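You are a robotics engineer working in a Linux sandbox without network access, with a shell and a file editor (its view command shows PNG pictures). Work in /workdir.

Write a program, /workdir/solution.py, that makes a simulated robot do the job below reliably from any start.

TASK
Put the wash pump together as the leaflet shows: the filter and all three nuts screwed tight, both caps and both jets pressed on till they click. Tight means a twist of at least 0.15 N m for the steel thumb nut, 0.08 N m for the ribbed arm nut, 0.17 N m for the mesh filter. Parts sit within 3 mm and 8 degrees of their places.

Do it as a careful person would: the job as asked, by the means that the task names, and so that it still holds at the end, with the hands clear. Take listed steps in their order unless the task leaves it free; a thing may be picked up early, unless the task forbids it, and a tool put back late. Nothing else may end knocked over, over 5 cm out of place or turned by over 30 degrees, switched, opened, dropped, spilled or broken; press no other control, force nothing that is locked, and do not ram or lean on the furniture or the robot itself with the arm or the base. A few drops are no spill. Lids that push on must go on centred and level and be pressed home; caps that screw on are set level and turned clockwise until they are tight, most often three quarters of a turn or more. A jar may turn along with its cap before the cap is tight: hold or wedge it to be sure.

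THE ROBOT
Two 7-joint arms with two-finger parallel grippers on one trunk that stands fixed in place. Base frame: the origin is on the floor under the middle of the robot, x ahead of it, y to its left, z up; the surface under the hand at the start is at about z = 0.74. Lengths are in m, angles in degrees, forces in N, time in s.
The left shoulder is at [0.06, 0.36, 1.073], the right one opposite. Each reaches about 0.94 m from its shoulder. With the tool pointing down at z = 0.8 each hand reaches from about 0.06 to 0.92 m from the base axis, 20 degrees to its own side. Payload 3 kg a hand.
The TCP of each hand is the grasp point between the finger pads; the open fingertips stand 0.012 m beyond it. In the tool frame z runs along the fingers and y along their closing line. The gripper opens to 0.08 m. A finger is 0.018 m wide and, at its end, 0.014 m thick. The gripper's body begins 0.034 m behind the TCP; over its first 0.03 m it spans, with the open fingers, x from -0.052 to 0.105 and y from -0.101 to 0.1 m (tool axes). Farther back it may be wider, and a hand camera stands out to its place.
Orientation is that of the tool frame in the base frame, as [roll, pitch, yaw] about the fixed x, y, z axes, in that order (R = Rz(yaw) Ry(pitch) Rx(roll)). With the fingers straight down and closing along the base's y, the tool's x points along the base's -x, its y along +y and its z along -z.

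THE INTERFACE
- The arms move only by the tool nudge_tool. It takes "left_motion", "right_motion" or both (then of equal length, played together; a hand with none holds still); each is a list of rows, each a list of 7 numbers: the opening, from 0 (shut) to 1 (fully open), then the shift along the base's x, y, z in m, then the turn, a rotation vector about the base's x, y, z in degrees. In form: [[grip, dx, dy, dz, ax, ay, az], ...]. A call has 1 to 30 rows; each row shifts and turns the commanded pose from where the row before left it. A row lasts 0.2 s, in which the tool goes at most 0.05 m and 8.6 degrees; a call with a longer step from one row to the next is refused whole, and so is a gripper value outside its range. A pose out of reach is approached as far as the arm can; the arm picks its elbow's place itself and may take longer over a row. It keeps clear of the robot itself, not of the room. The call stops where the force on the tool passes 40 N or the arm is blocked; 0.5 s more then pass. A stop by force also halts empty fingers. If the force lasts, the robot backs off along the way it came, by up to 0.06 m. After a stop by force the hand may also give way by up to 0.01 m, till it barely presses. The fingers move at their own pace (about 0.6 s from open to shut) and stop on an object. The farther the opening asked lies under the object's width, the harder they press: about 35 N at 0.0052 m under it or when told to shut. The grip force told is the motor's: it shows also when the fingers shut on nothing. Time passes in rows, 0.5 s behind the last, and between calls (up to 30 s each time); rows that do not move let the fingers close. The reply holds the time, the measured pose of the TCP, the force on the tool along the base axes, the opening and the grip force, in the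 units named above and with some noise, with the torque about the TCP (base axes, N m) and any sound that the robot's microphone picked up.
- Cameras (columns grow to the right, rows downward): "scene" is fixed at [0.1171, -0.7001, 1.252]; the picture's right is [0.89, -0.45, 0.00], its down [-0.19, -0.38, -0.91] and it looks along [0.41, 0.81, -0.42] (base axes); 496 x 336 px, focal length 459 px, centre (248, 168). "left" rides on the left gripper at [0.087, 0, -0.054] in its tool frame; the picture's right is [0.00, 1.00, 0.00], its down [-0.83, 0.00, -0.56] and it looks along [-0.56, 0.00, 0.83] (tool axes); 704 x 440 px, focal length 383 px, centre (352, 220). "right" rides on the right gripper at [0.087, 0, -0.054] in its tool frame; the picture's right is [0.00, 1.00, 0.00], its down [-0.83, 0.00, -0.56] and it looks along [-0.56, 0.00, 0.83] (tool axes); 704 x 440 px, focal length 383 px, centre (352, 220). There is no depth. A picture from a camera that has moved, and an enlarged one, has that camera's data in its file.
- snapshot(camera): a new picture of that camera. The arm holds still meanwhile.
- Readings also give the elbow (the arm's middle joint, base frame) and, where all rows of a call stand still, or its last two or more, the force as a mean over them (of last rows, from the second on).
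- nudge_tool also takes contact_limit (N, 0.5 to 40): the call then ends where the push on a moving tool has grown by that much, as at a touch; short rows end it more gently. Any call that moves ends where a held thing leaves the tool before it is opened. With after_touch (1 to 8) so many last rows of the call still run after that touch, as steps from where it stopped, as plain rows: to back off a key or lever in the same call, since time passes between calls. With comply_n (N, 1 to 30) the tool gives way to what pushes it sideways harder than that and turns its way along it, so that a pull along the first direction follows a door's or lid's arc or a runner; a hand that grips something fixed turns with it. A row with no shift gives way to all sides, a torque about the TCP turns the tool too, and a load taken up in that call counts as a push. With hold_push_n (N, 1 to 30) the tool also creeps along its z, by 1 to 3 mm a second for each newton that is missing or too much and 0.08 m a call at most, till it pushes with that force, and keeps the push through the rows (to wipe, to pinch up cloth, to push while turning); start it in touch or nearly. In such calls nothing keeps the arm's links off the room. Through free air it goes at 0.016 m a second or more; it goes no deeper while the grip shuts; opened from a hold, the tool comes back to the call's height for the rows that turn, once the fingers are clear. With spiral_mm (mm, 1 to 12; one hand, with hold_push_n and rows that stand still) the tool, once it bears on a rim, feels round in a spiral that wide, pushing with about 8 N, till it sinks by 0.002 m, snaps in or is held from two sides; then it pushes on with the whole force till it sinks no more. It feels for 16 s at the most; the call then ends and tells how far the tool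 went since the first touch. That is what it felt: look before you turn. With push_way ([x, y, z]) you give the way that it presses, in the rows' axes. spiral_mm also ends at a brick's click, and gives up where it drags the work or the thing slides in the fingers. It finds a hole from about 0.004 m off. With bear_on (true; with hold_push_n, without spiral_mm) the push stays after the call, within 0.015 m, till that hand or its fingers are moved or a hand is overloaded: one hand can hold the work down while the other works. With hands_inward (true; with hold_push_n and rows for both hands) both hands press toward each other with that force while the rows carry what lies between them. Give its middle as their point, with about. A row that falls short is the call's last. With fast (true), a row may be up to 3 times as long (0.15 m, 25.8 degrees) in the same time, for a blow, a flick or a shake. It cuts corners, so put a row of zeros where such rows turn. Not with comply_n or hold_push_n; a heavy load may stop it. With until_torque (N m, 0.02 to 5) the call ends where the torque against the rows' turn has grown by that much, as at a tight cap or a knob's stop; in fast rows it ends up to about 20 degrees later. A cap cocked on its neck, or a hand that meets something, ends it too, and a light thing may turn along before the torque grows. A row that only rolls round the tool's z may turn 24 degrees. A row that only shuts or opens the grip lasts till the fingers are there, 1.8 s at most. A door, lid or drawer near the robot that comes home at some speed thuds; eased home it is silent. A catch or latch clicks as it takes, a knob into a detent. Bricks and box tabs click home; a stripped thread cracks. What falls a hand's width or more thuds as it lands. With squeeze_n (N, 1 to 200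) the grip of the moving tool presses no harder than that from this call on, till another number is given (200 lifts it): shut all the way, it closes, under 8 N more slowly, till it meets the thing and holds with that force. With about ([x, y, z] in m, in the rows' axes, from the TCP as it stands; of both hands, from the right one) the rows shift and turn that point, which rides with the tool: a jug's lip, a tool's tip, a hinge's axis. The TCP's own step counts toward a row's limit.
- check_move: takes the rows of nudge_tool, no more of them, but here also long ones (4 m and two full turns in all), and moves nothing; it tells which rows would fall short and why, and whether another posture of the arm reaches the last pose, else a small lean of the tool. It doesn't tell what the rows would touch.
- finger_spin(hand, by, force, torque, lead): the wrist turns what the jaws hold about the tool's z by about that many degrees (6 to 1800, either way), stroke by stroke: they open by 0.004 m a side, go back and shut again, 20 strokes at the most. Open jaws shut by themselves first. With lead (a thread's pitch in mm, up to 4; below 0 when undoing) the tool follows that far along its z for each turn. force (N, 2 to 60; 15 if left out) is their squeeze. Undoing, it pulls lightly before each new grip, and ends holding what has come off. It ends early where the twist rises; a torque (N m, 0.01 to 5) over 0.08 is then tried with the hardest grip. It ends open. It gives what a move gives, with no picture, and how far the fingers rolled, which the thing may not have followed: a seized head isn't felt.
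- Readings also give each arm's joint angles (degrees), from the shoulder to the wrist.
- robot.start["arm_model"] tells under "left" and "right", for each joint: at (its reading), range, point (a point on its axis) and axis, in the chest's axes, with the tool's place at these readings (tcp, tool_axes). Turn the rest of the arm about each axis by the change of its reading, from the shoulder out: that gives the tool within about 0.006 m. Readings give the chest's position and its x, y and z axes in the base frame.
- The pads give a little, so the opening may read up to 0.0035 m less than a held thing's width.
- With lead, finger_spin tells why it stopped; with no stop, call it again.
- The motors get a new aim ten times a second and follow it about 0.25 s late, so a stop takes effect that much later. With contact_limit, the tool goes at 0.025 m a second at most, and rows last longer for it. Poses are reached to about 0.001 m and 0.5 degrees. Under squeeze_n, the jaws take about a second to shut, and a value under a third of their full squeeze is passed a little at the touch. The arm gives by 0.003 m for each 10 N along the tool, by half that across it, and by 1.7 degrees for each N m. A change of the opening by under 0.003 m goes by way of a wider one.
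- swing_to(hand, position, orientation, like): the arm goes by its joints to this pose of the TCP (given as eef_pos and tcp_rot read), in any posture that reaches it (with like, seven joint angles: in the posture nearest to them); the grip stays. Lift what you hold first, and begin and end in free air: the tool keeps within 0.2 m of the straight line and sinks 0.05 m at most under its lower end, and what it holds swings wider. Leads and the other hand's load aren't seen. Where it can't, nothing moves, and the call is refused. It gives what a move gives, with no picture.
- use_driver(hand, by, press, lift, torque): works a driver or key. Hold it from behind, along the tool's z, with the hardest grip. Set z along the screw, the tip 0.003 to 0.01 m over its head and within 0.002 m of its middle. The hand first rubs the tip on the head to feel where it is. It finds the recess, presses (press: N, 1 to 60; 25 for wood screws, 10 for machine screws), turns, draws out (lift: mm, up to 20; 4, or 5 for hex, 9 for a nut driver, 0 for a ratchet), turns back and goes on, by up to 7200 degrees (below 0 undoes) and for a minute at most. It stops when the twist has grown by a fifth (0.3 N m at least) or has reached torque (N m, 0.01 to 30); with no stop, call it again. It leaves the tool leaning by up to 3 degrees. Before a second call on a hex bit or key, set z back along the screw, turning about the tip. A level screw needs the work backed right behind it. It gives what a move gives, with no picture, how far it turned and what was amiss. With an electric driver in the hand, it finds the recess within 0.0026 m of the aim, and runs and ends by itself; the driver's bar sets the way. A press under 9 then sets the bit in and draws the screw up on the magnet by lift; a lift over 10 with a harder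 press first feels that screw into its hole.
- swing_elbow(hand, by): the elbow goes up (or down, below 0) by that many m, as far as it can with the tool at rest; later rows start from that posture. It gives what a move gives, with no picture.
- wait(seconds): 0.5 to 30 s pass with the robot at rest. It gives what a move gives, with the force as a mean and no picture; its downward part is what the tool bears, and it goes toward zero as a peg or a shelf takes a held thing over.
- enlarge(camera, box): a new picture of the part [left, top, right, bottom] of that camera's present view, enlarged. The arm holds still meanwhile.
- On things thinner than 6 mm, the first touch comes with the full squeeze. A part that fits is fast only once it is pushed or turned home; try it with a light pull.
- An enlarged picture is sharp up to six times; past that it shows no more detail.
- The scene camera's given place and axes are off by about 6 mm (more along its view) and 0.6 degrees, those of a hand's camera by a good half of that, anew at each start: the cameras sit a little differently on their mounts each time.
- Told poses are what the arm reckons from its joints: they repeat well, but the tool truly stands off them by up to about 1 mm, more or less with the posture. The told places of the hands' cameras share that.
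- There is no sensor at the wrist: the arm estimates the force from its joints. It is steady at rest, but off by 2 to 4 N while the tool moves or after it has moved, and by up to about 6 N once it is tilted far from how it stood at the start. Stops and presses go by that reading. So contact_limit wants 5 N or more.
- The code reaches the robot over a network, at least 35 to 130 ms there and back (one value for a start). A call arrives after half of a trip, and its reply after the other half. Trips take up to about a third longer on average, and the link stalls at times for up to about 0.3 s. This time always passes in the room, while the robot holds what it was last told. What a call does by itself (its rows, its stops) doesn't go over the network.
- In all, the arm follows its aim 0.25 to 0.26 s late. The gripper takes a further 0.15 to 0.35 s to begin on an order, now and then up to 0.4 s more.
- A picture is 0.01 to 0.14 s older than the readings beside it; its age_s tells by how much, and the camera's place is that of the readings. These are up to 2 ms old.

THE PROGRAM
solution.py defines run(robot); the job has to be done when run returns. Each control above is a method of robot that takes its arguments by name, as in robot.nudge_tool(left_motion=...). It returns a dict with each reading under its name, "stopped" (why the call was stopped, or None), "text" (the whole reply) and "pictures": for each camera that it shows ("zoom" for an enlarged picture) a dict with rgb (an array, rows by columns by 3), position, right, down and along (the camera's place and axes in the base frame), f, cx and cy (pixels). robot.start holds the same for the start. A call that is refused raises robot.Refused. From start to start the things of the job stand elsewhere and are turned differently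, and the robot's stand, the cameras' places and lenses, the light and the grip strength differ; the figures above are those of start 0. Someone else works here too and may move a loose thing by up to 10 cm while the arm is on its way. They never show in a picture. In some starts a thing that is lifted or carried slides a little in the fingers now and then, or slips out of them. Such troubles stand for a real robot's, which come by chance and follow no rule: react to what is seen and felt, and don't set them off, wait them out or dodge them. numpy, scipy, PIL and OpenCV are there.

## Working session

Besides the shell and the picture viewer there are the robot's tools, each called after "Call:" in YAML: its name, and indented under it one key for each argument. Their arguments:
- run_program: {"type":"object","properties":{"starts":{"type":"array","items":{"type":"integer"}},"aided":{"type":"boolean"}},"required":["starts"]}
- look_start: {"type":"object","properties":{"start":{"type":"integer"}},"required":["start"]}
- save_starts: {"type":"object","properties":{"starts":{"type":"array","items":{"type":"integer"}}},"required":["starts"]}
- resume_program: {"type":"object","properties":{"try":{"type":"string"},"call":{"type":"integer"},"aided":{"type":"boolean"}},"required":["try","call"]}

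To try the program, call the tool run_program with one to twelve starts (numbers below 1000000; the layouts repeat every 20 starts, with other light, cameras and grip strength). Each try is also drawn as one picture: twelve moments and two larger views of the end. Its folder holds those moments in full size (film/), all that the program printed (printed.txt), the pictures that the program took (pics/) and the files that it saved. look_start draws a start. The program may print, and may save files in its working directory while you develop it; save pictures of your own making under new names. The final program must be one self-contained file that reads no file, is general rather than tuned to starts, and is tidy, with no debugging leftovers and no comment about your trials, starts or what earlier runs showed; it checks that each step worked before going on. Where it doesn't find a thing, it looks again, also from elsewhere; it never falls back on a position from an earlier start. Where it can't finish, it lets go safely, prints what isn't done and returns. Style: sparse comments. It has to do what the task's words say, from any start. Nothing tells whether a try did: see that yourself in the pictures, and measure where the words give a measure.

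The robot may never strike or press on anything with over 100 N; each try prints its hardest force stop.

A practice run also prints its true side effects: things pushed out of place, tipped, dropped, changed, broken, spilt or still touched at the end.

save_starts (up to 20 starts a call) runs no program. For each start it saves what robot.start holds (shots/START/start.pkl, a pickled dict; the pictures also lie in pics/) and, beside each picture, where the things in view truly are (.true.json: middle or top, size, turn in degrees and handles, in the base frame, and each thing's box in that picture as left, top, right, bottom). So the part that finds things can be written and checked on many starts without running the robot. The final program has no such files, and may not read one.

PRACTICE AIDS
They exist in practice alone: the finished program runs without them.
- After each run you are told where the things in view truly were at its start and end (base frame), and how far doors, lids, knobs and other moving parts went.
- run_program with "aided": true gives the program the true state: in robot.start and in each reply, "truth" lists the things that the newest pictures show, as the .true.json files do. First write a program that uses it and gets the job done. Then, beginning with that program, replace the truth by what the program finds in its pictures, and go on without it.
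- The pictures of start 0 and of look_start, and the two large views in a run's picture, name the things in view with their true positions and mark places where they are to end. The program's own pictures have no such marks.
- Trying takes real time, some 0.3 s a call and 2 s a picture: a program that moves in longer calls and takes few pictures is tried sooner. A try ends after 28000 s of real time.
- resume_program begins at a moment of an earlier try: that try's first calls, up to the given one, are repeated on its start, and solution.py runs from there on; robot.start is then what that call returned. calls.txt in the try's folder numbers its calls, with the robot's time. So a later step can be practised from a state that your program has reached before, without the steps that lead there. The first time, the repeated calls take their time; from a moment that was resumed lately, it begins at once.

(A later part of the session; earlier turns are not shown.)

```bash
cd /workdir && cat src/f_job.py
```

```text
# ---------------------------------------------------------------- the job

@dataclass
class Step:
    """Heights are those of the part's foot, in the frame of its base."""
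    name: str
    base: str
    site: tuple
    entry: float            # where it first meets the base
    stop: float             # how far the hand lowers it
    home: float
    hold: float             # the height of the grasp point over the foot
    width: float
    squeeze: float
    snaps: bool = False
    pitch: float = 0.0
    torque: float = 0.0
    spare: float = 6.0      # by how much the fingers open to let go


AXIS = (0.0, 0.0)
STEPS = [
    Step("seal", "housing", SHAFT, 46, 18.3, 12, 13.3, 22, 15, spare=3.5),
    Step("impeller", "housing", SHAFT, 46, 20, 20, 22.5, 16, 25),
    Step("impeller cap", "housing", SHAFT, 46, 41.2, 40, 14, 15, 25, snaps=True),
    Step("cover", "housing", SHAFT, 50, 30, 30, 54, 18, 30),
    *[Step("thumb nut", "housing", stud, 48, 40, 34, 20, 23.7, 35, pitch=1.0, torque=0.15) for stud in STUDS],
    Step("valve", "housing", SEAT, 38, 14, 14, 38, 10, 20),
    Step("valve cap", "housing", SEAT, 38, 32, 30, 22, 31, 35, snaps=True),
    Step("filter", "housing", SUMP, 30, 13, 10, 45, 52, 16, pitch=3.0, torque=0.17),
    Step("strainer", "filter", AXIS, 46, 26, 26, 38.5, 16, 25),
    Step("thrust ring", "cover", AXIS, 76, 40, 40, 13.5, 30, 25),
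    Step("spray arm", "cover", AXIS, 76, 50, 50, 14, 34, 30),
    Step("arm nut", "cover", AXIS, 76, 72, 65, 16, 29.4, 15, pitch=1.5, torque=0.08),
    *[Step("jet", "spray arm", at, 17, 11.5, 10, 14.5, 16, 35, snaps=True) for at in PEGS],
]
YAWS = np.arange(-150.0, 151, 5)
TRIES = 7


def upright(pose, z=None):
    return frame(pose[0, 3], pose[1, 3], pose[2, 3] if z is None else z, heading(pose))


class Job:
    def __init__(self, robot):
        readings = dict(robot.start)
        self.robot, self.hands = robot, [Hand(robot, name, readings) for name in ("right", "left")]
        self.hand, self.todo = self.hands[1], list(STEPS)
        self.pump, self.loose, self.mistaken = [], [], []
        self.terrain, self.surveys, self.stale, self.fresh = None, 0, True, False
        self.held, self.grasp, self.grasp_seen, self.placed = None, None, None, None
        self.unloaded = 0.0

    # ------------------------------------------------ getting about

    def tops(self, but=None):
        return np.vstack([self.terrain.tops] + [thing.tops for thing in self.pump + self.loose if thing is not but])

    def travel(self, goal, opening=None):
        """Goes up, across at a safe height and down to the goal."""
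        hand, height = self.hand, TABLE + 150
        if hand.is_at(moved(goal, (0, 0, hand.position[2] - goal[2, 3]))):
            height = goal[2, 3]
        elif self.terrain:
            load = (self.held.shape.half.max(), -self.grasp[2, 3]) if self.held else (0, 0)
            tops, pose, heights = self.tops(), hand.aim, []
            for shift, turn in [REST] + hand.rows_to(goal, pace=20):
                pose = moved(pose, shift, turn)
                heights.append(safe_height(tops, pose, max(hand.opening, opening or 0), load))
            height = max(heights)
        start, end = (moved(pose, (0, 0, max(height - pose[2, 3], 0))) for pose in (hand.aim, goal))
        if start[2, 3] > hand.aim[2, 3] + 1:
            self.go(start)
        hand.follow(True)
        hand.opening = hand.opening if opening is None else opening
        self.check(hand.move(end))
        if not hand.is_at(end):
            self.go(moved(hand.aim, (0, 0, 50)))
            hand.swing(moved(end, (0, 0, 50)))
        if not hand.is_at(goal):
            self.go(goal, contact_limit=15)

    def go(self, goal, **options):
        self.check(self.hand.move(goal, **options))
        if not self.hand.is_at(goal):
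            raise Trouble("the arm does not reach")

    def check(self, reply=None):
        if self.held and self.hand.gap < self.todo[0].width - 5:
            self.let_go(self.todo[0])
            raise Trouble("it left the fingers")
        if reply and reply["stopped"]:
            raise Trouble("the hand met something")

    def use(self, hand):
        if hand is not self.hand:
            self.travel(self.hand.rest)
            self.hand = hand

    # ------------------------------------------------ finding things

    def survey(self):
        """Looks over the table with both hands, from other places each time."""
        y, yaw = [(200, 0), (150, -25), (230, 25)][self.surveys % 3]
        self.surveys += 1
        views = {}
        for hand in self.hands if not self.terrain else sorted(self.hands, key=lambda hand: hand is not self.hand):
            self.use(hand)
            views[hand] = []
            for x in (740, 570, 400):
                self.travel(aimed_at((x, y * hand.side, TABLE), 420, yaw * hand.side, 22), 80)
                views[hand].append(hand.look())
        self.find_housing(list(views.values()))
        for hand in reversed(self.hands):
            if not hand.calibrated:
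                self.use(hand)
                self.calibrate()
        self.find_parts(list(views.values()))
        self.terrain = Terrain(sum(views.values(), []), self.pump + self.loose)
        self.stale = False

    def find_housing(self, groups):
        shape, found = SHAPES["housing"], []
        for views in groups:
            for _, pose in spot(views, "housing", 2):
                view = max(views, key=lambda view: view.shows(apply(pose, shape.edges[:, :3])).sum())
                found.append(self.match_housing(view, pose, 14, (-3, 0, 3, 177, 180, 183)))
        pose, share = max(found, key=lambda match: match[1])
        if share < 0.35:
            raise Trouble("the housing is not to be seen")
        self.pump = self.pump or [Thing("housing", pose)]
        self.move_pump(upright(pose, TABLE))

    def match_housing(self, view, pose, span, turns):
        shape, screens = Assembly(self.pump) if self.pump else SHAPES["housing"], self.load(view)
        pose = search(view, shape, pose, span, turns, screens)
        if not view.hand.calibrated:
            pose = fit([view], shape, pose, (6, 6, 6, 0.5, 0.5, 2), 6.0, screens)[0]
        return fit([view], shape, pose, (3, 3, 1.5, 0.3, 0.3, 1.5), 2.5, screens)

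    def move_pump(self, pose):
        change = pose @ inv(self.pump[0].pose)
        for thing in self.pump:
            thing.pose = change @ thing.pose

    def load(self, view):
        return [(self.held.shape, view.tool @ self.grasp)] if self.held else []

    def calibrate(self):
        """Finds how the camera sits on the hand, from views of the housing."""
        hand, housing, views = self.hand, self.pump[0].pose, []
        middle = apply(housing, (0, 0, DECK))
        for turn, pitch, aside in ((100, 0, 0), (55, 22, 30), (20, 0, -30), (-15, -10, 30), (-50, 12, -30), (-85, 0, 0)):
            yaw = hand.easy_yaw(middle) + hand.side * turn
            self.travel(aimed_at(middle, 215, yaw, pitch) @ frame(y=aside), 80)
            views.append(hand.look())

        def unpack(x):
            return moved(MOUNT, x[:3], x[3:6]), moved(housing, x[6:9], (0, 0, x[9]))

        def misfit(x):
            mount, pose = unpack(x)
            deck, out = pose @ frame(z=DECK), [x[:3] / 3, x[3:6] / 0.4, x[8:9] + housing[2, 3] - TABLE]
            for tool, seen in sights:
                seen = tool @ mount @ seen
                out += [(seen[:3, 3] - deck[:3, 3]) / 0.25, turn_between(deck, seen) / 0.1]
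            return np.concatenate(out)

        for span in (14, 3, 2):
            matches = [(view, *self.match_housing(view, housing, span, (-2, 0, 2))) for view in views]
            best = max(share for _, _, share in matches)
            sights = [(view.tool, inv(view.camera) @ pose @ frame(z=DECK))
                      for view, pose, share in matches if share > max(0.4, 0.75 * best)]
            result = least_squares(misfit, np.zeros(10), loss="soft_l1")
            hand.mount, housing = unpack(result.x)
        if len(sights) < 5 or np.std(result.fun) > 2:
            hand.mount = MOUNT
            raise Trouble("the views of the housing do not agree")
        hand.calibrated = True
        self.move_pump(housing)

    def find_parts(self, groups):
        names = [step.name for step in self.todo[bool(self.placed):]]
        for view in sum(groups, []):
            view.masked = silhouettes(view, self.pump, 1)
        found = [(score, name, pose, views) for name in set(names) for views in groups for score, pose in spot(views, name)]
        self.loose = []
        for score, name, pose, views in sorted(found, key=lambda entry: -entry[0]):
            others = self.pump[:1] + self.loose + [thing for thing in self.mistaken if thing.name == name]
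            if score > 0.08 and name in names and not any(other.covers(pose[:3, 3], 6) for other in others):
                names.remove(name)
                self.loose.append(Thing(name, pose))

    def sight(self, part, view, span):
        """Updates the pose of a part on the table; tells whether it is there."""
        shape = part.shape
        turns = {0: [0], 90: range(0, 90, 3), 180: (-6, -3, 0, 3, 6)}[shape.period]
        screens = [thing for thing in self.pump + self.loose if thing is not part and norm(thing.place - part.place) < 160]
        pose = search(view, shape, part.pose, span, turns, screens) if span else part.pose
        pose, share = fit([view], shape, pose, (3, 3, 0.4, 0.05, 0.05, 3 * bool(shape.period)), 2.0, screens)
        if share > 0.4:
            part.pose = upright(pose)
        return share > 0.4

    def sight_pump(self, span):
        view = self.hand.look()
        pose, share = self.match_housing(view, upright(self.pump[0].pose), span, (-2, 0, 2))
        if share < 0.4:
            pose, share = self.match_housing(view, upright(self.pump[0].pose), 40, range(-20, 21, 4))
        if share < 0.4:
            raise Trouble("the housing is not where it was")
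        self.move_pump(upright(pose))

    def sight_fitted(self, part, slack):
        """Measures a part of the pump; returns the share of its edges that were found."""
        view = self.hand.look(corners(*part), 8)
        screens = [thing for thing in self.pump if thing is not part] + self.load(view)
        pose, share = fit([view], part.shape, part.pose, slack, 2.0, screens)
        if share > 0.3:
            part.pose = pose
        return share

    # ------------------------------------------------ choosing hands and yaws

    def base(self, step):
        return next(thing for thing in self.pump if thing.name == step.base)

    def site(self, step, z):
        return apply(self.base(step).pose, (*step.site, z))

    def pick_yaw(self, hand, step, part):
        """The best yaw to take the part with, and its merit."""
        easy = hand.easy_yaw(part.place)
        rooms = clearances(self.tops(part), part.place + [0, 0, step.hold], step.width + 12, easy + YAWS, part.shape.radius)
        if step.name == "spray arm":
            rooms -= 0.3 * np.maximum(abs(wrap(easy + YAWS - heading(part.pose), 180)) - 5, 0)
        merits = rooms - (YAWS / 90) ** 2 - hand.strain(part.place)
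        return easy + YAWS[merits.argmax()], merits.max()

    def place_yaws(self, hand, step):
        """The yaws from which to fit the part, with the room at each; a screw needs room for its strokes."""
        point = self.site(step, min(step.stop, step.home + 3) + step.hold)
        yaws = hand.easy_yaw(point) + YAWS
        rooms = clearances(self.tops(), point, step.width + step.spare, yaws, 0 if step.pitch else 8)
        if step.pitch:
            rooms = np.lib.stride_tricks.sliding_window_view(np.pad(rooms, 6, constant_values=-9), 13).min(1)
        return yaws, rooms, rooms - (YAWS / 90) ** 2 - hand.strain(point)

    def sweep(self, step):
        """The first and the last yaw of a clockwise stroke."""
        yaws, rooms, merits = self.place_yaws(self.hand, step)
        enough = min(rooms[merits.argmax()], 6)
        first = last = merits.argmax()
        for _ in range(12):
            first += rooms[min(first + 1, len(yaws) - 1)] >= enough
            last -= rooms[max(last - 1, 0)] >= enough
        return yaws[first] + 30, yaws[last] - 30

    def fetch(self, step):
        """Takes the step's part with a hand that can fit it; the other hand brings it near if need be."""
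        for _ in range(2):
            parts = [thing for thing in self.loose if thing.name == step.name]
            if not parts:
                self.mistaken = []
                raise Trouble(f"no {step.name} is to be seen")
            fitting = {hand: self.place_yaws(hand, step)[2].max() for hand in self.hands}
            taking = {(hand, part): self.pick_yaw(hand, step, part)[1] for hand in self.hands for part in parts}
            fitter, taker, part = max(((fitter, *pair) for fitter in self.hands for pair in taking),
                                      key=lambda plan: fitting[plan[0]] + taking[plan[1:]] - 7 * (plan[0] is not plan[1]))
            self.use(taker)
            self.pick(step, part)
            if taker is fitter:
                return
            self.put_down(step)
        raise Trouble(f"no hand both takes and fits the {step.name}")

    # ------------------------------------------------ taking and leaving

    def pick(self, step, part):
        hand = self.hand

        def above(height):
            return frame(*part.place[:2], part.place[2] + step.hold + height, yaw)

        yaw = self.pick_yaw(hand, step, part)[0]
        self.travel(above(110 - step.hold + part.shape.height / 2), step.width + 12)
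        view = hand.look()
        if not self.sight(part, view, 12):
            self.mistaken.append(part)
            raise Trouble(f"the {step.name} is not where it was")
        if self.terrain.changed(view, self.pump + self.loose, part.place) and not self.fresh:
            raise Trouble("something has moved")
        yaw = self.pick_yaw(hand, step, part)[0]
        self.travel(above(part.shape.height + 32 - step.hold))
        for height, span in ((0, 4), (None, 0)):
            if not self.sight(part, hand.look(corners(*part), 8), span):
                raise Trouble(f"the {step.name} is not where it was")
            if height is not None:
                self.go(above(height), contact_limit=10)
        hand.grip(0, squeeze_n=step.squeeze)
        if not -4.5 < hand.gap - step.width < 1.5:
            hand.grip(step.width + 12)
            raise Trouble(f"the fingers did not close on the {step.name}")
        self.loose.remove(part)
        self.take_hold(part)

    def take_hold(self, part):
        """Notes how the part sits in the fingers, which have centred it between them."""
        self.held, self.grasp = part, inv(self.hand.pose) @ part.pose
        self.grasp[1, 3] = 0
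        self.grasp_seen = self.see_grasp(self.grasp, (0,))[0]
        self.grasp[1, 3] = self.grasp_seen[1, 3]

    def see_grasp(self, grasp, drops):
        shape = self.held.shape
        view = self.hand.look(corners(shape, self.hand.pose @ grasp), 6).from_hand()
        slack = (0.03, 0.5, 1.0, 0.1, 0.3, 1.0 * bool(shape.period))
        fits = [fit([view], shape, moved(grasp, (0, 0, -drop)), slack, 1.5) for drop in drops]
        return max(fits, key=lambda match: match[1])

    def check_grasp(self):
        """Follows a part that has slid in the fingers."""
        seen, share = self.see_grasp(self.grasp_seen, (0, 2, 4, -2))
        shift, turn = seen[:3, 3] - self.grasp_seen[:3, 3], turn_between(self.grasp_seen, seen)
        if share > 0.3 and (norm(shift) > 0.7 or norm(turn) > 1.5):
            self.grasp, self.grasp_seen = moved(self.grasp, shift, turn), seen

    def carrying(self, point, yaw):
        """The hand's pose that has the held part upright, with its foot at the point."""
        return frame(*point, yaw + heading(self.grasp)) @ inv(self.grasp)

    def let_go(self, step):
        hand, part = self.hand, self.held
        part.pose, self.held = hand.pose @ self.grasp, None
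        hand.grip(step.width + step.spare)
        if norm(part.place[:2] - self.site(step, 0)[:2]) < 8:
            self.placed = part
            self.pump.append(part)
        return part

    def put_down(self, step):
        """Stands the held part on a free piece of the mat that both hands reach."""
        hand, shape, cells = self.hand, self.held.shape, self.terrain.cells
        room = self.terrain.room(self.pump + self.loose)
        far = np.max([norm(cells[..., :2] - other.shoulder, axis=2) for other in self.hands], axis=0)
        merit = np.minimum(room - shape.half.max(), 55) - 0.5 * np.maximum(far - 700, 0) - 0.02 * abs(cells[..., 0] - 450)
        spot = Thing(step.name, frame(*cells[np.unravel_index(merit.argmax(), merit.shape)]))
        yaws = hand.easy_yaw(spot.place) + YAWS
        merits = clearances(self.tops(), spot.place + [0, 0, step.hold], step.width + 12, yaws) - (YAWS / 90) ** 2
        for k, yaw in enumerate(yaws):
            spot.pose = frame(*spot.place, yaw + heading(self.grasp))
            cols, rows = np.int32((spot.tops[:, :2] - AREA[0]) / Terrain.CELL + 0.5).T
            merits[k] += min(room[np.clip(rows, 0, room.shape[0] - 1), np.clip(cols, 0, room.shape[1] - 1)].min(), 20)
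        yaw = yaws[merits.argmax()]
        self.travel(self.carrying(spot.place + [0, 0, 12], yaw))
        self.check_grasp()
        hand.move(self.carrying(spot.place - [0, 0, 2], yaw), pace=2, contact_limit=6)
        part = self.let_go(step)
        part.pose = upright(part.pose, TABLE)
        self.loose.append(part)

    # ------------------------------------------------ fitting

    def fitting_yaw(self, step):
        if step.pitch:
            return self.sweep(step)[0]
        yaws, _, merits = self.place_yaws(self.hand, step)
        period = self.held.shape.period
        if period:
            merits = merits - 50 * (abs(wrap(yaws + heading(self.grasp) - heading(self.pump[0].pose), period)) > 2.6)
        return yaws[merits.argmax()]

    def goal(self, step, z, yaw):
        if self.held.shape.period:
            yaw += wrap(heading(self.pump[0].pose) - yaw - heading(self.grasp), self.held.shape.period)
        return self.carrying(self.site(step, z), yaw)

    def depth(self, step):
        """The height of the held part's foot on its base."""
        return (inv(self.base(step).pose) @ self.hand.pose @ self.grasp)[2, 3]

    def insert(self, step):
        """Lowers the held part onto its place, as far as it goes without force."""
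        hand, base = self.hand, self.base(step)
        yaw = self.fitting_yaw(step)
        pump_top = max(thing.tops[:, 2].max() for thing in self.pump) - base.place[2]
        self.travel(self.goal(step, pump_top + 25, yaw))
        self.sight_pump(12)
        yaw = self.fitting_yaw(step)
        self.travel(self.goal(step, step.entry + 15, yaw))
        for attempt in range(3):
            self.sight_pump(3)
            if step.base == "spray arm":
                self.sight_fitted(base, (0.1, 0.1, 0.1, 0.1, 0.1, 3))
            self.check_grasp()
            self.go(self.goal(step, step.entry + 3, yaw))
            hand.clicked, self.unloaded = False, hand.force[2]
            hand.move(self.goal(step, step.stop - 0.7, yaw), pace=2, contact_limit=6)
            if not self.is_in(step) and (attempt or step.pitch):
                hand.play([REST] * 3, hold_push_n=8, spiral_mm=2 + attempt)
                self.lift(step.stop - 0.7 - self.depth(step), 2)
            if self.is_in(step):
                return
            depth = self.depth(step)
            if self.lift(step.entry + 3 - depth, 3)["stopped"] and self.depth(step) < step.entry:
                self.lift(depth - self.depth(step), 2)
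                return
            self.go(moved(hand.aim, (0, 0, step.entry + 15 - self.depth(step))))
            hand.follow(True)
        raise Trouble(f"the {step.name} does not go on")

    def is_in(self, step):
        self.check()
        return self.hand.clicked or self.depth(step) < step.stop + 1.8

    def lift(self, by, pace):
        """Moves up or down till the hand feels resistance."""
        return self.hand.move(moved(self.hand.aim, (0, 0, by)), pace=pace, contact_limit=6)

    def press(self):
        """Pushes down, harder and harder, till it clicks."""
        hand = self.hand
        for _ in range(12):
            if hand.clicked or hand.force[2] - self.unloaded > 27:
                break
            hand.play([((0, 0, -1.2), REST[1]), REST, REST])
        hand.play([((0, 0, 0.25 * max(hand.force[2] - self.unloaded, 0)), REST[1])])
        return hand.clicked

    def press_with_fingertips(self, step, part):
        hand = self.hand
        yaws, _, merits = self.place_yaws(hand, step)
        top = self.site(step, step.stop + part.shape.height + 12)
        self.travel(frame(*top + [0, 0, 8], yaws[merits.argmax()]), 0)
        hand.clicked, self.unloaded = False, hand.force[2]
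        self.lift(-10, 2)
        return self.press()

    def stroke(self, step, angle, lead):
        """Rows that grip and turn clockwise, and rows that open and turn back."""
        count, sink = int(np.ceil(angle / 24)), ((0, 0, -lead / 2), REST[1])
        return ([(*REST, 0)] + [(REST[0], (0, 0, -angle / count))] * count + [sink],
                [(*REST, step.width + step.spare)] + [(REST[0], (0, 0, angle / count))] * count + [sink])

    def screw(self, step, over):
        """Turns the part down, and on till the fingers slip on it: their squeeze limits the twist."""
        hand = self.hand
        first, last = self.sweep(step)
        angle = first - last
        lead = step.pitch * angle / 360
        self.travel(frame(*self.site(step, step.home + over + step.hold), first), step.width + step.spare)
        for k in range(int(over / lead) + 2):
            turn, back = self.stroke(step, angle, np.clip(over - k * lead - 3, 0, lead))
            self.check(hand.play(turn + back, squeeze_n=step.squeeze))
        return True

    def inspect(self, step):
        """Looks at the placed part from above; returns how far it stands over its home."""
        hand, part = self.hand, self.placed
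        point = self.site(step, step.home + part.shape.height + 50)
        yaw = hand.yaw if norm(hand.position[:2] - point[:2]) < 8 else self.sweep(step)[0]
        self.travel(frame(*point, yaw), step.width + step.spare)
        self.sight_pump(3)
        view = hand.look(corners(part.shape, frame(*self.site(step, step.stop), heading(part.pose))), 14)
        screens = [thing for thing in self.pump if thing is not part]
        slack, best = (0.3, 0.3, 2, 0.5, 0.5, 2 * bool(part.shape.period)), (None, 0.0)
        for z in np.arange(step.home, step.entry + 2, 2.0):
            match = fit([view], part.shape, frame(*self.site(step, z), heading(part.pose)), slack, 1.5, screens)
            best = max(best, match, key=lambda match: match[1])
            if best[1] > 0.5 and z > step.stop:
                break
        if best[1] < 0.35:
            self.pump.remove(part)
            self.placed = None
            raise Trouble(f"the {step.name} is not on the pump")
        over = (inv(self.base(step).pose) @ best[0])[2, 3] - step.home
        part.pose = frame(*self.site(step, step.home + over * (over > 1)), heading(best[0]))
        return over

    def set_on(self, step):
        hand = self.hand
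        self.insert(step)
        if step.snaps:
            self.press()
        if step.pitch:
            first, last = self.sweep(step)
            point = (hand.aim @ self.grasp)[:3, 3]
            hand.move(*(self.carrying(point, yaw) for yaw in np.linspace(first, last, 7)[1:]))
        self.let_go(step)

    def take_back(self, step):
        part = self.placed
        yaws, _, merits = self.place_yaws(self.hand, step)
        self.travel(frame(*part.place + [0, 0, step.hold], yaws[merits.argmax()]), step.width + step.spare)
        self.hand.grip(0, squeeze_n=step.squeeze)
        self.pump.remove(part)
        self.placed = None
        self.take_hold(part)
        self.check()

    def finish(self, step):
        """Checks the placed part, and brings it home if it is not there yet."""
        tight = not step.pitch
        for _ in range(5):
            over = self.inspect(step)
            if over > step.stop - step.home + 2.5 or over > 1.5 and not (step.snaps or step.pitch):
                self.take_back(step)
                self.set_on(step)
            elif step.snaps and not self.hand.clicked:
                self.press_with_fingertips(step, self.placed)
            elif not tight or step.pitch and over > 0.8:
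                tight = self.screw(step, max(over, 0))
            else:
                return
        raise Trouble(f"the {step.name} does not go home")

    def do(self, step):
        self.placed = None
        for _ in range(TRIES):
            try:
                if self.held:
                    self.put_down(step)
                self.fresh, hand = self.stale, self.hand
                if self.stale:
                    self.survey()
                if self.placed:
                    self.use(hand)
                else:
                    self.fetch(step)
                    self.set_on(step)
                self.finish(step)
                return True
            except (Trouble, self.robot.Refused) as trouble:
                print(f"{step.name}: {trouble}")
                self.stale = True
        return False

    def run(self):
        while self.todo and self.do(self.todo[0]):
            self.todo.pop(0)
        self.travel(self.hand.rest)
        print("Not done: " + ", ".join(step.name for step in self.todo) if self.todo else "The pump is put together.")


def run(robot):
    Job(robot).run()
```

```bash
cd /workdir && cat src/a_geom.py src/b_view.py
```

```text
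"""Puts the wash pump together. Lengths are in mm and angles in degrees, except at the robot's interface."""
import copy
import re
from dataclasses import dataclass
from functools import cached_property

import cv2
import numpy as np
from scipy.optimize import least_squares
from scipy.spatial.transform import Rotation

TABLE = 740.0


class Trouble(Exception):
    """A step went wrong and has to be tried anew."""


def frame(x=0.0, y=0.0, z=0.0, yaw=0.0, pitch=0.0):
    pose = np.eye(4)
    pose[:3, :3] = Rotation.from_euler("yz", [pitch, yaw], degrees=True).as_matrix()
    pose[:3, 3] = x, y, z
    return pose


def moved(pose, shift=(0, 0, 0), turn=(0, 0, 0)):
    """The pose shifted, and turned about its own origin, along its parent's axes."""
    out = pose.copy()
    out[:3, :3] = Rotation.from_rotvec(turn, degrees=True).as_matrix() @ pose[:3, :3]
    out[:3, 3] += shift
    return out


def apply(pose, points):
    return np.asarray(points, float) @ pose[:3, :3].T + pose[:3, 3]


def turn_between(start, end):
    return Rotation.from_matrix(end[:3, :3] @ start[:3, :3].T).as_rotvec(degrees=True)


def heading(pose):
    return np.degrees(np.arctan2(pose[1, 0], pose[0, 0]))


def tilt(pose):
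    return np.degrees(np.arccos(np.clip(pose[2, 2], -1, 1)))


def wrap(angle, period=360.0):
    return (angle + period / 2) % period - period / 2


inv = np.linalg.inv
norm = np.linalg.norm


# ---------------------------------------------------------------- shapes

def arc(x, y, z, radius, start=0.0, end=360.0):
    """Points on a level arc, with their tangents."""
    count = int(np.clip(radius * 4, 16, 72) * (end - start) / 360) + 1
    a = np.radians(start + (end - start) * (np.arange(count) + 0.5) / count)
    return np.stack([x + radius * np.cos(a), y + radius * np.sin(a), z + 0 * a, -np.sin(a), np.cos(a), 0 * a], 1)


def line(start, end):
    start, way = np.array(start, float), np.subtract(end, start)
    count = int(np.clip(norm(way) / 1.2, 2, 50))
    points = start + np.outer((np.arange(count) + 0.5) / count, way)
    return np.hstack([points, np.tile(way / norm(way), (count, 1))])


class Lathe:
    """A solid of revolution, from its outline as (radius, height) pairs."""
    CELL = 0.1

    def __init__(self, outline, at=(0.0, 0.0)):
        self.outline, self.at = np.array(outline, float), np.array(at, float)
        cells = np.round((self.outline + [0, 1]) / self.CELL).astype(np.int32)
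        grid = cv2.fillPoly(np.zeros(cells.max(0)[::-1] + 3, np.uint8), [cells], 1)
        self.grid = cv2.erode(grid, np.ones((3, 3), np.uint8)) > 0
        self.creases = [arc(*at, z, r) for r, z in dict.fromkeys(outline) if r > 0]

    def holds(self, points):
        r = np.hypot(points[..., 0] - self.at[0], points[..., 1] - self.at[1]) / self.CELL + 0.5
        z = (points[..., 2] + 1) / self.CELL + 0.5
        rows, cols = self.grid.shape
        return self.grid[np.clip(z, 0, rows - 1).astype(int), np.minimum(r, cols - 1).astype(int)]

    def contours(self, eye):
        dx, dy = eye[:2] - self.at
        found = []
        for (r1, z1), (r2, z2) in zip(self.outline, self.outline[1:]):
            if z2 - z1 < 1.6 or min(r1, r2) == 0:
                continue
            cosine = (r1 + (r2 - r1) / (z2 - z1) * (eye[2] - z1)) / max(np.hypot(dx, dy), 1e-6)
            for side in (1, -1) if abs(cosine) < 1 else ():
                a = np.arctan2(dy, dx) + side * np.arccos(cosine)
                out = np.array([np.cos(a), np.sin(a)])
                found.append(line((*(self.at + r1 * out), z1), (*(self.at + r2 * out), z2)))
        return found


class Shape:
    """The edges and the volume of a thing that stands upright on z = 0."""

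    def __init__(self, lathes, edges=(), solid=None, half=None, period=0):
        self.lathes, self.solid, self.period = lathes, solid, period
        self.edges = np.vstack([c for lathe in lathes for c in lathe.creases] + list(edges))
        self.radius = lathes[0].outline[:, 0].max()
        self.height = max(lathe.outline[:, 1].max() for lathe in lathes)
        self.half = np.array(half or (self.radius, self.radius), float)

    def holds(self, points):
        inside = self.solid(points[..., 0], points[..., 1], points[..., 2]) if self.solid else False
        for lathe in self.lathes:
            inside = inside | lathe.holds(points)
        return inside

    @cached_property
    def tops(self):
        """Points all over the upper surface."""
        axes = [np.linspace(0.3 - half, half - 0.3, int(half / 1.2) + 2) for half in self.half]
        points = np.stack(np.meshgrid(*axes, np.arange(self.height - 0.3, 0, -1.0)), -1)
        points = points.reshape(-1, *points.shape[2:])
        inside = self.holds(points)
        return points[np.arange(len(points)), inside.argmax(1)][inside.any(1)] + [0, 0, 0.3]

    def edges_from(self, eye):
        return np.vstack([self.edges] + [c for lathe in self.lathes for c in lathe.contours(eye)])

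    def hides(self, points, eye):
        near, far, ways = cross_box(points, eye, [*-self.half, 0], [*self.half, self.height])
        hidden = far > near
        near, far = near[hidden, None], far[hidden, None]
        steps = near + (far - near) * np.linspace(0, 1, 28) ** 1.7
        hidden[hidden] = self.holds(points[hidden, None] + steps[..., None] * ways[hidden, None]).any(1)
        return hidden


def cross_box(points, eye, low, high):
    """Where the rays from the points to the eye enter and leave a box."""
    ways = eye - points
    length = norm(ways, axis=1)
    ways = ways / length[:, None] + 1e-9
    ends = np.stack([(np.array(low) - points) / ways, (np.array(high) - points) / ways])
    return np.maximum(ends.min(0).max(1), 0.3), np.minimum(ends.max(0).min(1), length), ways


def ring(outer, inner, height, lead=0.8):
    return Lathe([(inner, 0), (outer, 0), (outer, height - 0.4), (outer - 0.4, height),
                  (inner + lead, height), (inner, height - lead), (inner, 0)])


def peg(radius, foot, top, bevel, at=(0.0, 0.0)):
    return Lathe([(0, foot), (radius, foot), (radius, top - bevel), (radius - bevel, top), (0, top)], at)


DECK = 30.0
SHAFT, SUMP, SEAT = (-35.0, 0.0), (55.0, -24.0), (62.0, 42.0)
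STUDS = [(-35.0, 48.0), (-35.0, -48.0)]
WELLS = [(SHAFT, 29.0, 12.0), (SUMP, 26.4, 10.0)]
PEGS = [(82.0, 0.0), (-82.0, 0.0)]


def housing_shape():
    def solid(x, y, z):
        inside = np.maximum(abs(x) - 94.9, abs(y) - 62.9) + np.maximum(z - DECK + 1.5, 0) < 0
        for at, radius, floor in WELLS + [(SEAT, 8.4, 20.0)]:
            inside &= (np.hypot(x - at[0], y - at[1]) > radius + 0.1 + np.maximum(z - DECK + 1, 0)) | (z < floor - 0.1)
        shaft = (np.maximum(abs(x - SHAFT[0]), abs(y)) < 3.2) & (z < 39)
        outlet = (np.hypot(x - SEAT[0], z - 14) < 9) & (abs(y - 73) < 10)
        return inside & (z < DECK - 0.1) | shaft | outlet

    edges = [arc(*at, z, r) for at, radius, floor in WELLS
             for z, r in ((DECK, radius + 1), (DECK - 1, radius), (floor, radius))]
    for side in (1, -1):
        for inset, z in ((0, DECK - 1.5), (1.5, DECK)):
            edges.append(line((-85, side * (63 - inset), z), (85, side * (63 - inset), z)))
            edges.append(line((side * (95 - inset), -53, z), (side * (95 - inset), 53, z)))
    seat = Lathe([(8.4, DECK), (12, DECK), (12, 37.5), (11.5, 38), (9.4, 38), (8.4, 37), (8.4, DECK)], SEAT)
    posts = [peg(2.9, DECK, 48, 0.7, at) for at in STUDS] + [peg(3.4, 39, 45.7, 0.6, SHAFT)]
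    return Shape([seat] + posts, edges, solid, (95, 83), 360)


def cover_shape():
    def solid(x, y, z):
        r = np.hypot(x, abs(y) - 48)
        return (z < 3.7) & (r > 3.6) & ((r < 9.9) | (abs(x) < 8.9) & (abs(y) < 48))

    edges = []
    for side in (1, -1):
        edges.append(arc(0, side * 48, 3.8, 3.5))
        for z in (0, 3.8):
            edges.append(arc(0, side * 48, z, 10, side * 90 - 110, side * 90 + 110))
            edges += [line((x, side * 33, z), (x, side * 43, z)) for x in (9, -9)]
    body = Lathe([(0, 0), (33, 0), (33, 3.8), (29, 3.8), (29, 11), (13, 25), (13, 39.3), (12.3, 40), (9, 40),
                  (9, 63.8), (8.2, 64.6), (6, 64.6), (6, 75), (5, 76), (0, 76)])
    return Shape([body], edges, solid, (33, 58), 180)


def arm_shape():
    def solid(x, y, z):
        return (z < 9.0) & (abs(x) > 12) & (abs(x) < 99.5) & (abs(y) < 12.2 - abs(x) * 0.035)

    edges = []
    for side in (1, -1):
        edges += [arc(side * x, side * y, 10, 1.4) for x, y in ((28, 3), (43, -3), (58, 3))]
        for z in (1, 9.1):
            edges += [line((side * 16, k * 11.8, z), (side * 92, k * 9.15, z)) for k in (1, -1)]
            edges.append(line((side * 99.8, -4, z), (side * 99.8, 4, z)))
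    hub = Lathe([(9.4, 0), (17, 0), (17, 14.6), (16.6, 15), (9.4, 15), (9.4, 0)])
    return Shape([hub] + [peg(4.5, 10, 17, 0.5, at) for at in PEGS], edges, solid, (100, 17), 180)


def impeller_shape():
    edges = [line(*apply(frame(yaw=a), [(3.6, -3.6, 20), (3.6, 3.6, 20)])) for a in range(0, 360, 90)] * 4
    for a in range(0, 360, 45):
        for dx, dy in ((0.53, -0.84), (-0.53, 0.84)):
            edges.append(line(*apply(frame(yaw=a), [(12.1 + dx, dy, 8.6), (23.9 + dx, 7.5 + dy, 8.6)])))
    return Shape([Lathe([(0, 0), (25, 0), (25, 2), (8, 2), (8, 19.5), (7.5, 20), (0, 20)])], edges, period=90)


SHAPES = {
    "housing": housing_shape(),
    "seal": Shape([ring(11, 5.4, 8)]),
    "impeller": impeller_shape(),
    "impeller cap": Shape([peg(7.5, 0, 9.7, 0.45)]),
    "cover": cover_shape(),
    "thumb nut": Shape([Lathe([(3.3, 0), (7, 0), (7, 8), (11.8, 8), (11.8, 17.5), (11.3, 18), (3.3, 18), (3.3, 0)])]),
    "valve": Shape([Lathe([(0, 0), (7.2, 0), (8, 0.8), (8, 13.2), (7.2, 14), (5, 14), (5, 33.2), (4.2, 34), (0, 34)])]),
    "valve cap": Shape([peg(15.4, 0, 24, 0.55)]),
    "filter": Shape([Lathe([(0, 0), (26, 0), (26, 7.1), (26, 31.5), (26, 45.4), (25.5, 45.9), (23.7, 45.9),
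                            (23, 45.2), (23, 3), (0, 3)])]),
    "strainer": Shape([Lathe([(0, 0), (22.3, 0), (22.3, 20), (25.5, 20), (25.5, 22.4), (25, 22.9), (19.3, 22.9),
                              (19.3, 3), (4, 3), (4, 25), (8, 25), (8, 36.6), (7, 37.6), (0, 37.6)])]),
    "thrust ring": Shape([ring(15, 9.4, 10)]),
    "spray arm": arm_shape(),
    "arm nut": Shape([Lathe([(0, 0), (14.6, 0), (14.6, 15.4), (0, 16)])]),
    "jet": Shape([Lathe([(0, 0), (7.6, 0), (8, 0.4), (8, 10.2), (7.05, 12.3), (0, 13)])], [arc(0, 0, 13, 1.5)]),
}


class Thing:
    def __init__(self, name, pose):
        self.name, self.shape, self.pose = name, SHAPES[name], pose

    def __iter__(self):
        return iter((self.shape, self.pose))

    @property
    def place(self):
        return self.pose[:3, 3]

    @property
    def tops(self):
        return apply(self.pose, self.shape.tops)

    def covers(self, point, margin):
        hull = cv2.convexHull(np.float32(self.tops[:, :2]))
        return cv2.pointPolygonTest(hull, (float(point[0]), float(point[1])), True) > -margin


class Assembly:
    """Things that are fitted together, as one shape in the frame of the first."""

    def __init__(self, things):
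        self.parts = [(thing.shape, inv(things[0].pose) @ thing.pose) for thing in things]

    def edges_from(self, eye):
        found = [(shape.edges_from(apply(inv(pose), eye)), pose) for shape, pose in self.parts]
        return np.vstack([np.hstack([apply(pose, edges[:, :3]), edges[:, 3:] @ pose[:3, :3].T]) for edges, pose in found])

    def hides(self, points, eye):
        return np.any([shape.hides(apply(inv(pose), points), apply(inv(pose), eye)) for shape, pose in self.parts], axis=0)


# ---------------------------------------------------------------- seeing

# A hand's frame is its tool frame turned over: z is up, and x points away from the camera.
FLIP = np.diag([-1.0, 1.0, -1.0, 1.0])
MOUNT = np.array([[0, 0.8269, 0.5624, -86.6], [1, 0, 0, 0], [0, 0.5624, -0.8269, 54.0], [0, 0, 0, 1]])
WIDTH, HEIGHT, FOCUS = 704, 440, 382.6


def sample(image, uv):
    uv = np.asarray(uv, np.float32)
    return cv2.remap(image, uv[..., 0], uv[..., 1], cv2.INTER_LINEAR, borderMode=cv2.BORDER_REPLICATE)


def edge_field(image, floor):
    """Each pixel's edge direction as a doubled angle, of length near 1 where the edge is clear."""
    gx = cv2.Sobel(image, cv2.CV_32F, 1, 0, scale=1 / 8)
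    gy = cv2.Sobel(image, cv2.CV_32F, 0, 1, scale=1 / 8)
    xx, xy, yy = (gx * gx).sum(2), (gx * gy).sum(2), (gy * gy).sum(2)
    return np.dstack([xx - yy, 2 * xy]) / (xx + yy + floor ** 2)[..., None]


def doubled(normals):
    return np.stack([normals[..., 0] ** 2 - normals[..., 1] ** 2, 2 * normals[..., 0] * normals[..., 1]], -1)


class View:
    """A picture from a hand's camera."""

    def __init__(self, hand, picture):
        self.hand, self.tool, self.gap = hand, hand.pose, hand.gap
        self.rgb, self.f = np.asarray(picture["rgb"]), picture["f"]
        self.centre = np.array([picture["cx"], picture["cy"]]) - 0.5
        self.masked = np.zeros(self.rgb.shape[:2], np.uint8)
        self.image = cv2.GaussianBlur(self.rgb.astype(np.float32), (0, 0), 0.8)
        self.grain = max(float(np.median(norm(self.image[::3, 1::3][:, :200] - self.image[::3, ::3][:, :200], axis=2))), 0.5)

    @property
    def camera(self):
        return self.tool @ self.hand.mount

    @cached_property
    def tints(self):
        """Each pixel's brightness, red and blue against the mat's, as logarithms."""
        logs = np.log(self.image + 12)
        green = logs[..., 1] - (logs[..., 0] + logs[..., 2]) / 2
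        mat = (green > 0.075) & (green < 0.22)
        logs = logs - np.median(logs[mat] if mat.any() else logs[0], axis=0)
        return np.dstack([logs.mean(2), logs[..., 0] - logs[..., 1], logs[..., 2] - logs[..., 1]])

    @cached_property
    def open_pixels(self):
        """The pixels that no finger covers."""
        rows, cols = self.rgb.shape[:2]
        rays = grid((2, 2), (cols, rows), 4, 0.0)
        rays = np.dstack([(rays[..., :2] - self.centre) / self.f, np.ones(rays.shape[:2])]) * 300
        shown = self.shows(apply(self.camera, rays.reshape(-1, 3)), 2.5).reshape(rays.shape[:2])
        return cv2.resize(shown.astype(np.uint8), (cols, rows), interpolation=cv2.INTER_NEAREST)

    def from_hand(self):
        """This view in the hand's own frame."""
        view = copy.copy(self)
        view.tool = np.eye(4)
        return view

    def aim_point(self):
        """Where the camera's axis meets the table."""
        camera = self.camera
        return camera[:2, 3] + camera[:2, 2] * (TABLE - camera[2, 3]) / camera[2, 2]

    def project(self, points):
        local = apply(inv(self.camera), points)
        return self.centre + self.f * local[..., :2] / np.maximum(local[..., 2:], 1.0)

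    def pixel(self, point):
        """The size of a pixel at that point."""
        return max(apply(inv(self.camera), point)[2], 30.0) / self.f

    def shows(self, points, margin=0.5):
        """Which points lie in the picture and not behind a finger."""
        uv = self.project(points)
        seen = (uv > 3).all(1) & (uv < np.array(self.rgb.shape[1::-1]) - 4).all(1)
        local, eye = apply(inv(self.tool), points), self.hand.mount[:3, 3]
        for half, inner, outer, low, high in ((9, 0, 15, -12, 5), (10, 7, 21, 5, 14), (11, 10, 27, 14, 40)):
            for side in (1, -1):
                ys = sorted([side * (self.gap / 2 + inner - margin), side * (self.gap / 2 + outer + margin)])
                near, far, _ = cross_box(local, eye, [-half - margin, ys[0], low - margin], [half + margin, ys[1], high])
                seen &= far <= near
        return seen

    def edges_of(self, shape, pose, screens=()):
        """The shape's edge points that this view should show, in the shape's frame."""
        eye = self.camera[:3, 3]
        edges = shape.edges_from(apply(inv(pose), eye))
        edges = edges[self.shows(apply(pose, edges[:, :3]))]
        for other, place in [(shape, pose), *screens]:
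            edges = edges[~other.hides(apply(inv(place) @ pose, edges[:, :3]), apply(inv(place), eye))]
        return edges

    def trace(self, edges, pose):
        """Pixels of edge points, and the edges' normals in the picture."""
        uv = self.project(apply(pose, edges[:, :3]))
        along = self.project(apply(pose, edges[:, :3] + 0.1 * edges[:, 3:])) - uv
        along /= norm(along, axis=1, keepdims=True) + 1e-9
        return uv, np.stack([along[:, 1], -along[:, 0]], 1)

    def nearest_edges(self, uv, normals, reach):
        """How far along each normal the picture has an edge, in pixels; nan where it has none."""
        steps = np.arange(-np.ceil(reach) - 1, np.ceil(reach) + 1.1, 0.5)
        lines = uv[:, None] + steps[:, None] * normals[:, None]
        along = 1.5 * np.stack([-normals[:, 1], normals[:, 0]], 1)[:, None]
        left, middle, right = (sample(self.image, lines + k * along) for k in (-1, 0, 1))
        profile = (left + middle + right) / 3
        slope = norm(profile[:, 2:] - profile[:, :-2], axis=2)
        skew = norm(left - right, axis=2)[:, 2:-2] / 3
        before, here, after, steps = slope[:, :-2], slope[:, 1:-1], slope[:, 2:], steps[2:-2]
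        peaks = (here >= before) & (here > after) & (here > 2.2 * self.grain) & (skew < 0.55 * here)
        merit = peaks * np.sqrt(here) * np.exp(-0.5 * (steps / (0.6 * reach)) ** 2)
        best = np.arange(len(uv)), merit.argmax(1)
        bend = np.minimum(before[best] - 2 * here[best] + after[best], -1e-6)
        return np.where(peaks[best], steps[best[1]] + 0.25 * (before[best] - after[best]) / bend, np.nan)


def search(view, shape, pose, span, turns=(0.0,), screens=()):
    """The best match of the shape among level shifts of up to span and the given turns."""
    pixel = view.pixel(pose[:3, 3])
    step = max(span / 14, pixel)
    field = cv2.GaussianBlur(edge_field(view.image, 3 * view.grain + 2), (0, 0), 0.6 * step / pixel)
    ticks = np.arange(-np.ceil(span / step), np.ceil(span / step) + 1) * step
    shifts = np.stack(np.meshgrid(ticks, ticks, [0.0]), -1).reshape(-1, 3)
    best, best_pose = -1.0, pose
    for turn in turns:
        trial = pose @ frame(yaw=turn)
        edges = view.edges_of(shape, trial, screens)
        if len(edges) < 20:
            continue
        edges = edges[::len(edges) // 160 + 1]
        normals = view.trace(edges, trial)[1]
        uv = view.project(apply(trial, edges[:, :3]) + shifts[:, None])
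        scores = (sample(field, uv) * doubled(normals)).sum(2).mean(1)
        if scores.max() > best:
            best, best_pose = scores.max(), moved(trial, shifts[scores.argmax()])
    return best_pose


def fit(views, shape, pose, slack, reach=2.0, screens=()):
    """Pulls the shape's edges onto the pictures'. slack tells how far the pose may be off: three shifts
    and three turns along the base's axes. Returns the pose and the share of the edges that were found."""
    slack = np.maximum(slack, 1e-4)
    total, share = np.zeros(6), 0.0
    for turn, span in enumerate(np.geomspace(reach, 0.25, 7)):
        now = moved(pose, total[:3], total[3:])
        if turn % 3 == 0:
            seen = [(view, view.edges_of(shape, now, screens)) for view in views]
            seen = [(view, edges) for view, edges in seen if len(edges) >= 12]
        if not seen:
            return pose, 0.0
        rows, gaps, spans = [], [], []
        for view, edges in seen:
            pixel = view.pixel(now[:3, 3])
            uv, normals = view.trace(edges, now)
            nudged = [view.project(apply(moved(now, d[:3], d[3:]), edges[:, :3])) for d in 0.01 * np.eye(6)]
            rows.append(((np.stack(nudged) - uv) * normals).sum(2).T * pixel / 0.01)
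            gaps.append(view.nearest_edges(uv, normals, max(span / pixel, 1.2)) * pixel)
            spans.append(np.full(len(edges), max(span, 1.2 * pixel)))
        rows, gaps, spans = np.vstack(rows), np.concatenate(gaps), np.concatenate(spans)
        found, step = np.isfinite(gaps), np.zeros(6)
        rows, gaps, spans = rows[found], gaps[found], spans[found]
        for _ in range(5):
            weights = 4000 / len(found) / (1 + ((gaps - rows @ step) / (0.4 * spans)) ** 2)
            step = np.linalg.solve(rows.T @ (rows * weights[:, None]) + np.diag(slack ** -2),
                                   rows.T @ (weights * gaps) - total / slack ** 2)
        total += step
        share = np.sum(abs(gaps - rows @ step) < 0.8 * spans) / len(found)
    return moved(pose, total[:3], total[3:]), share
```

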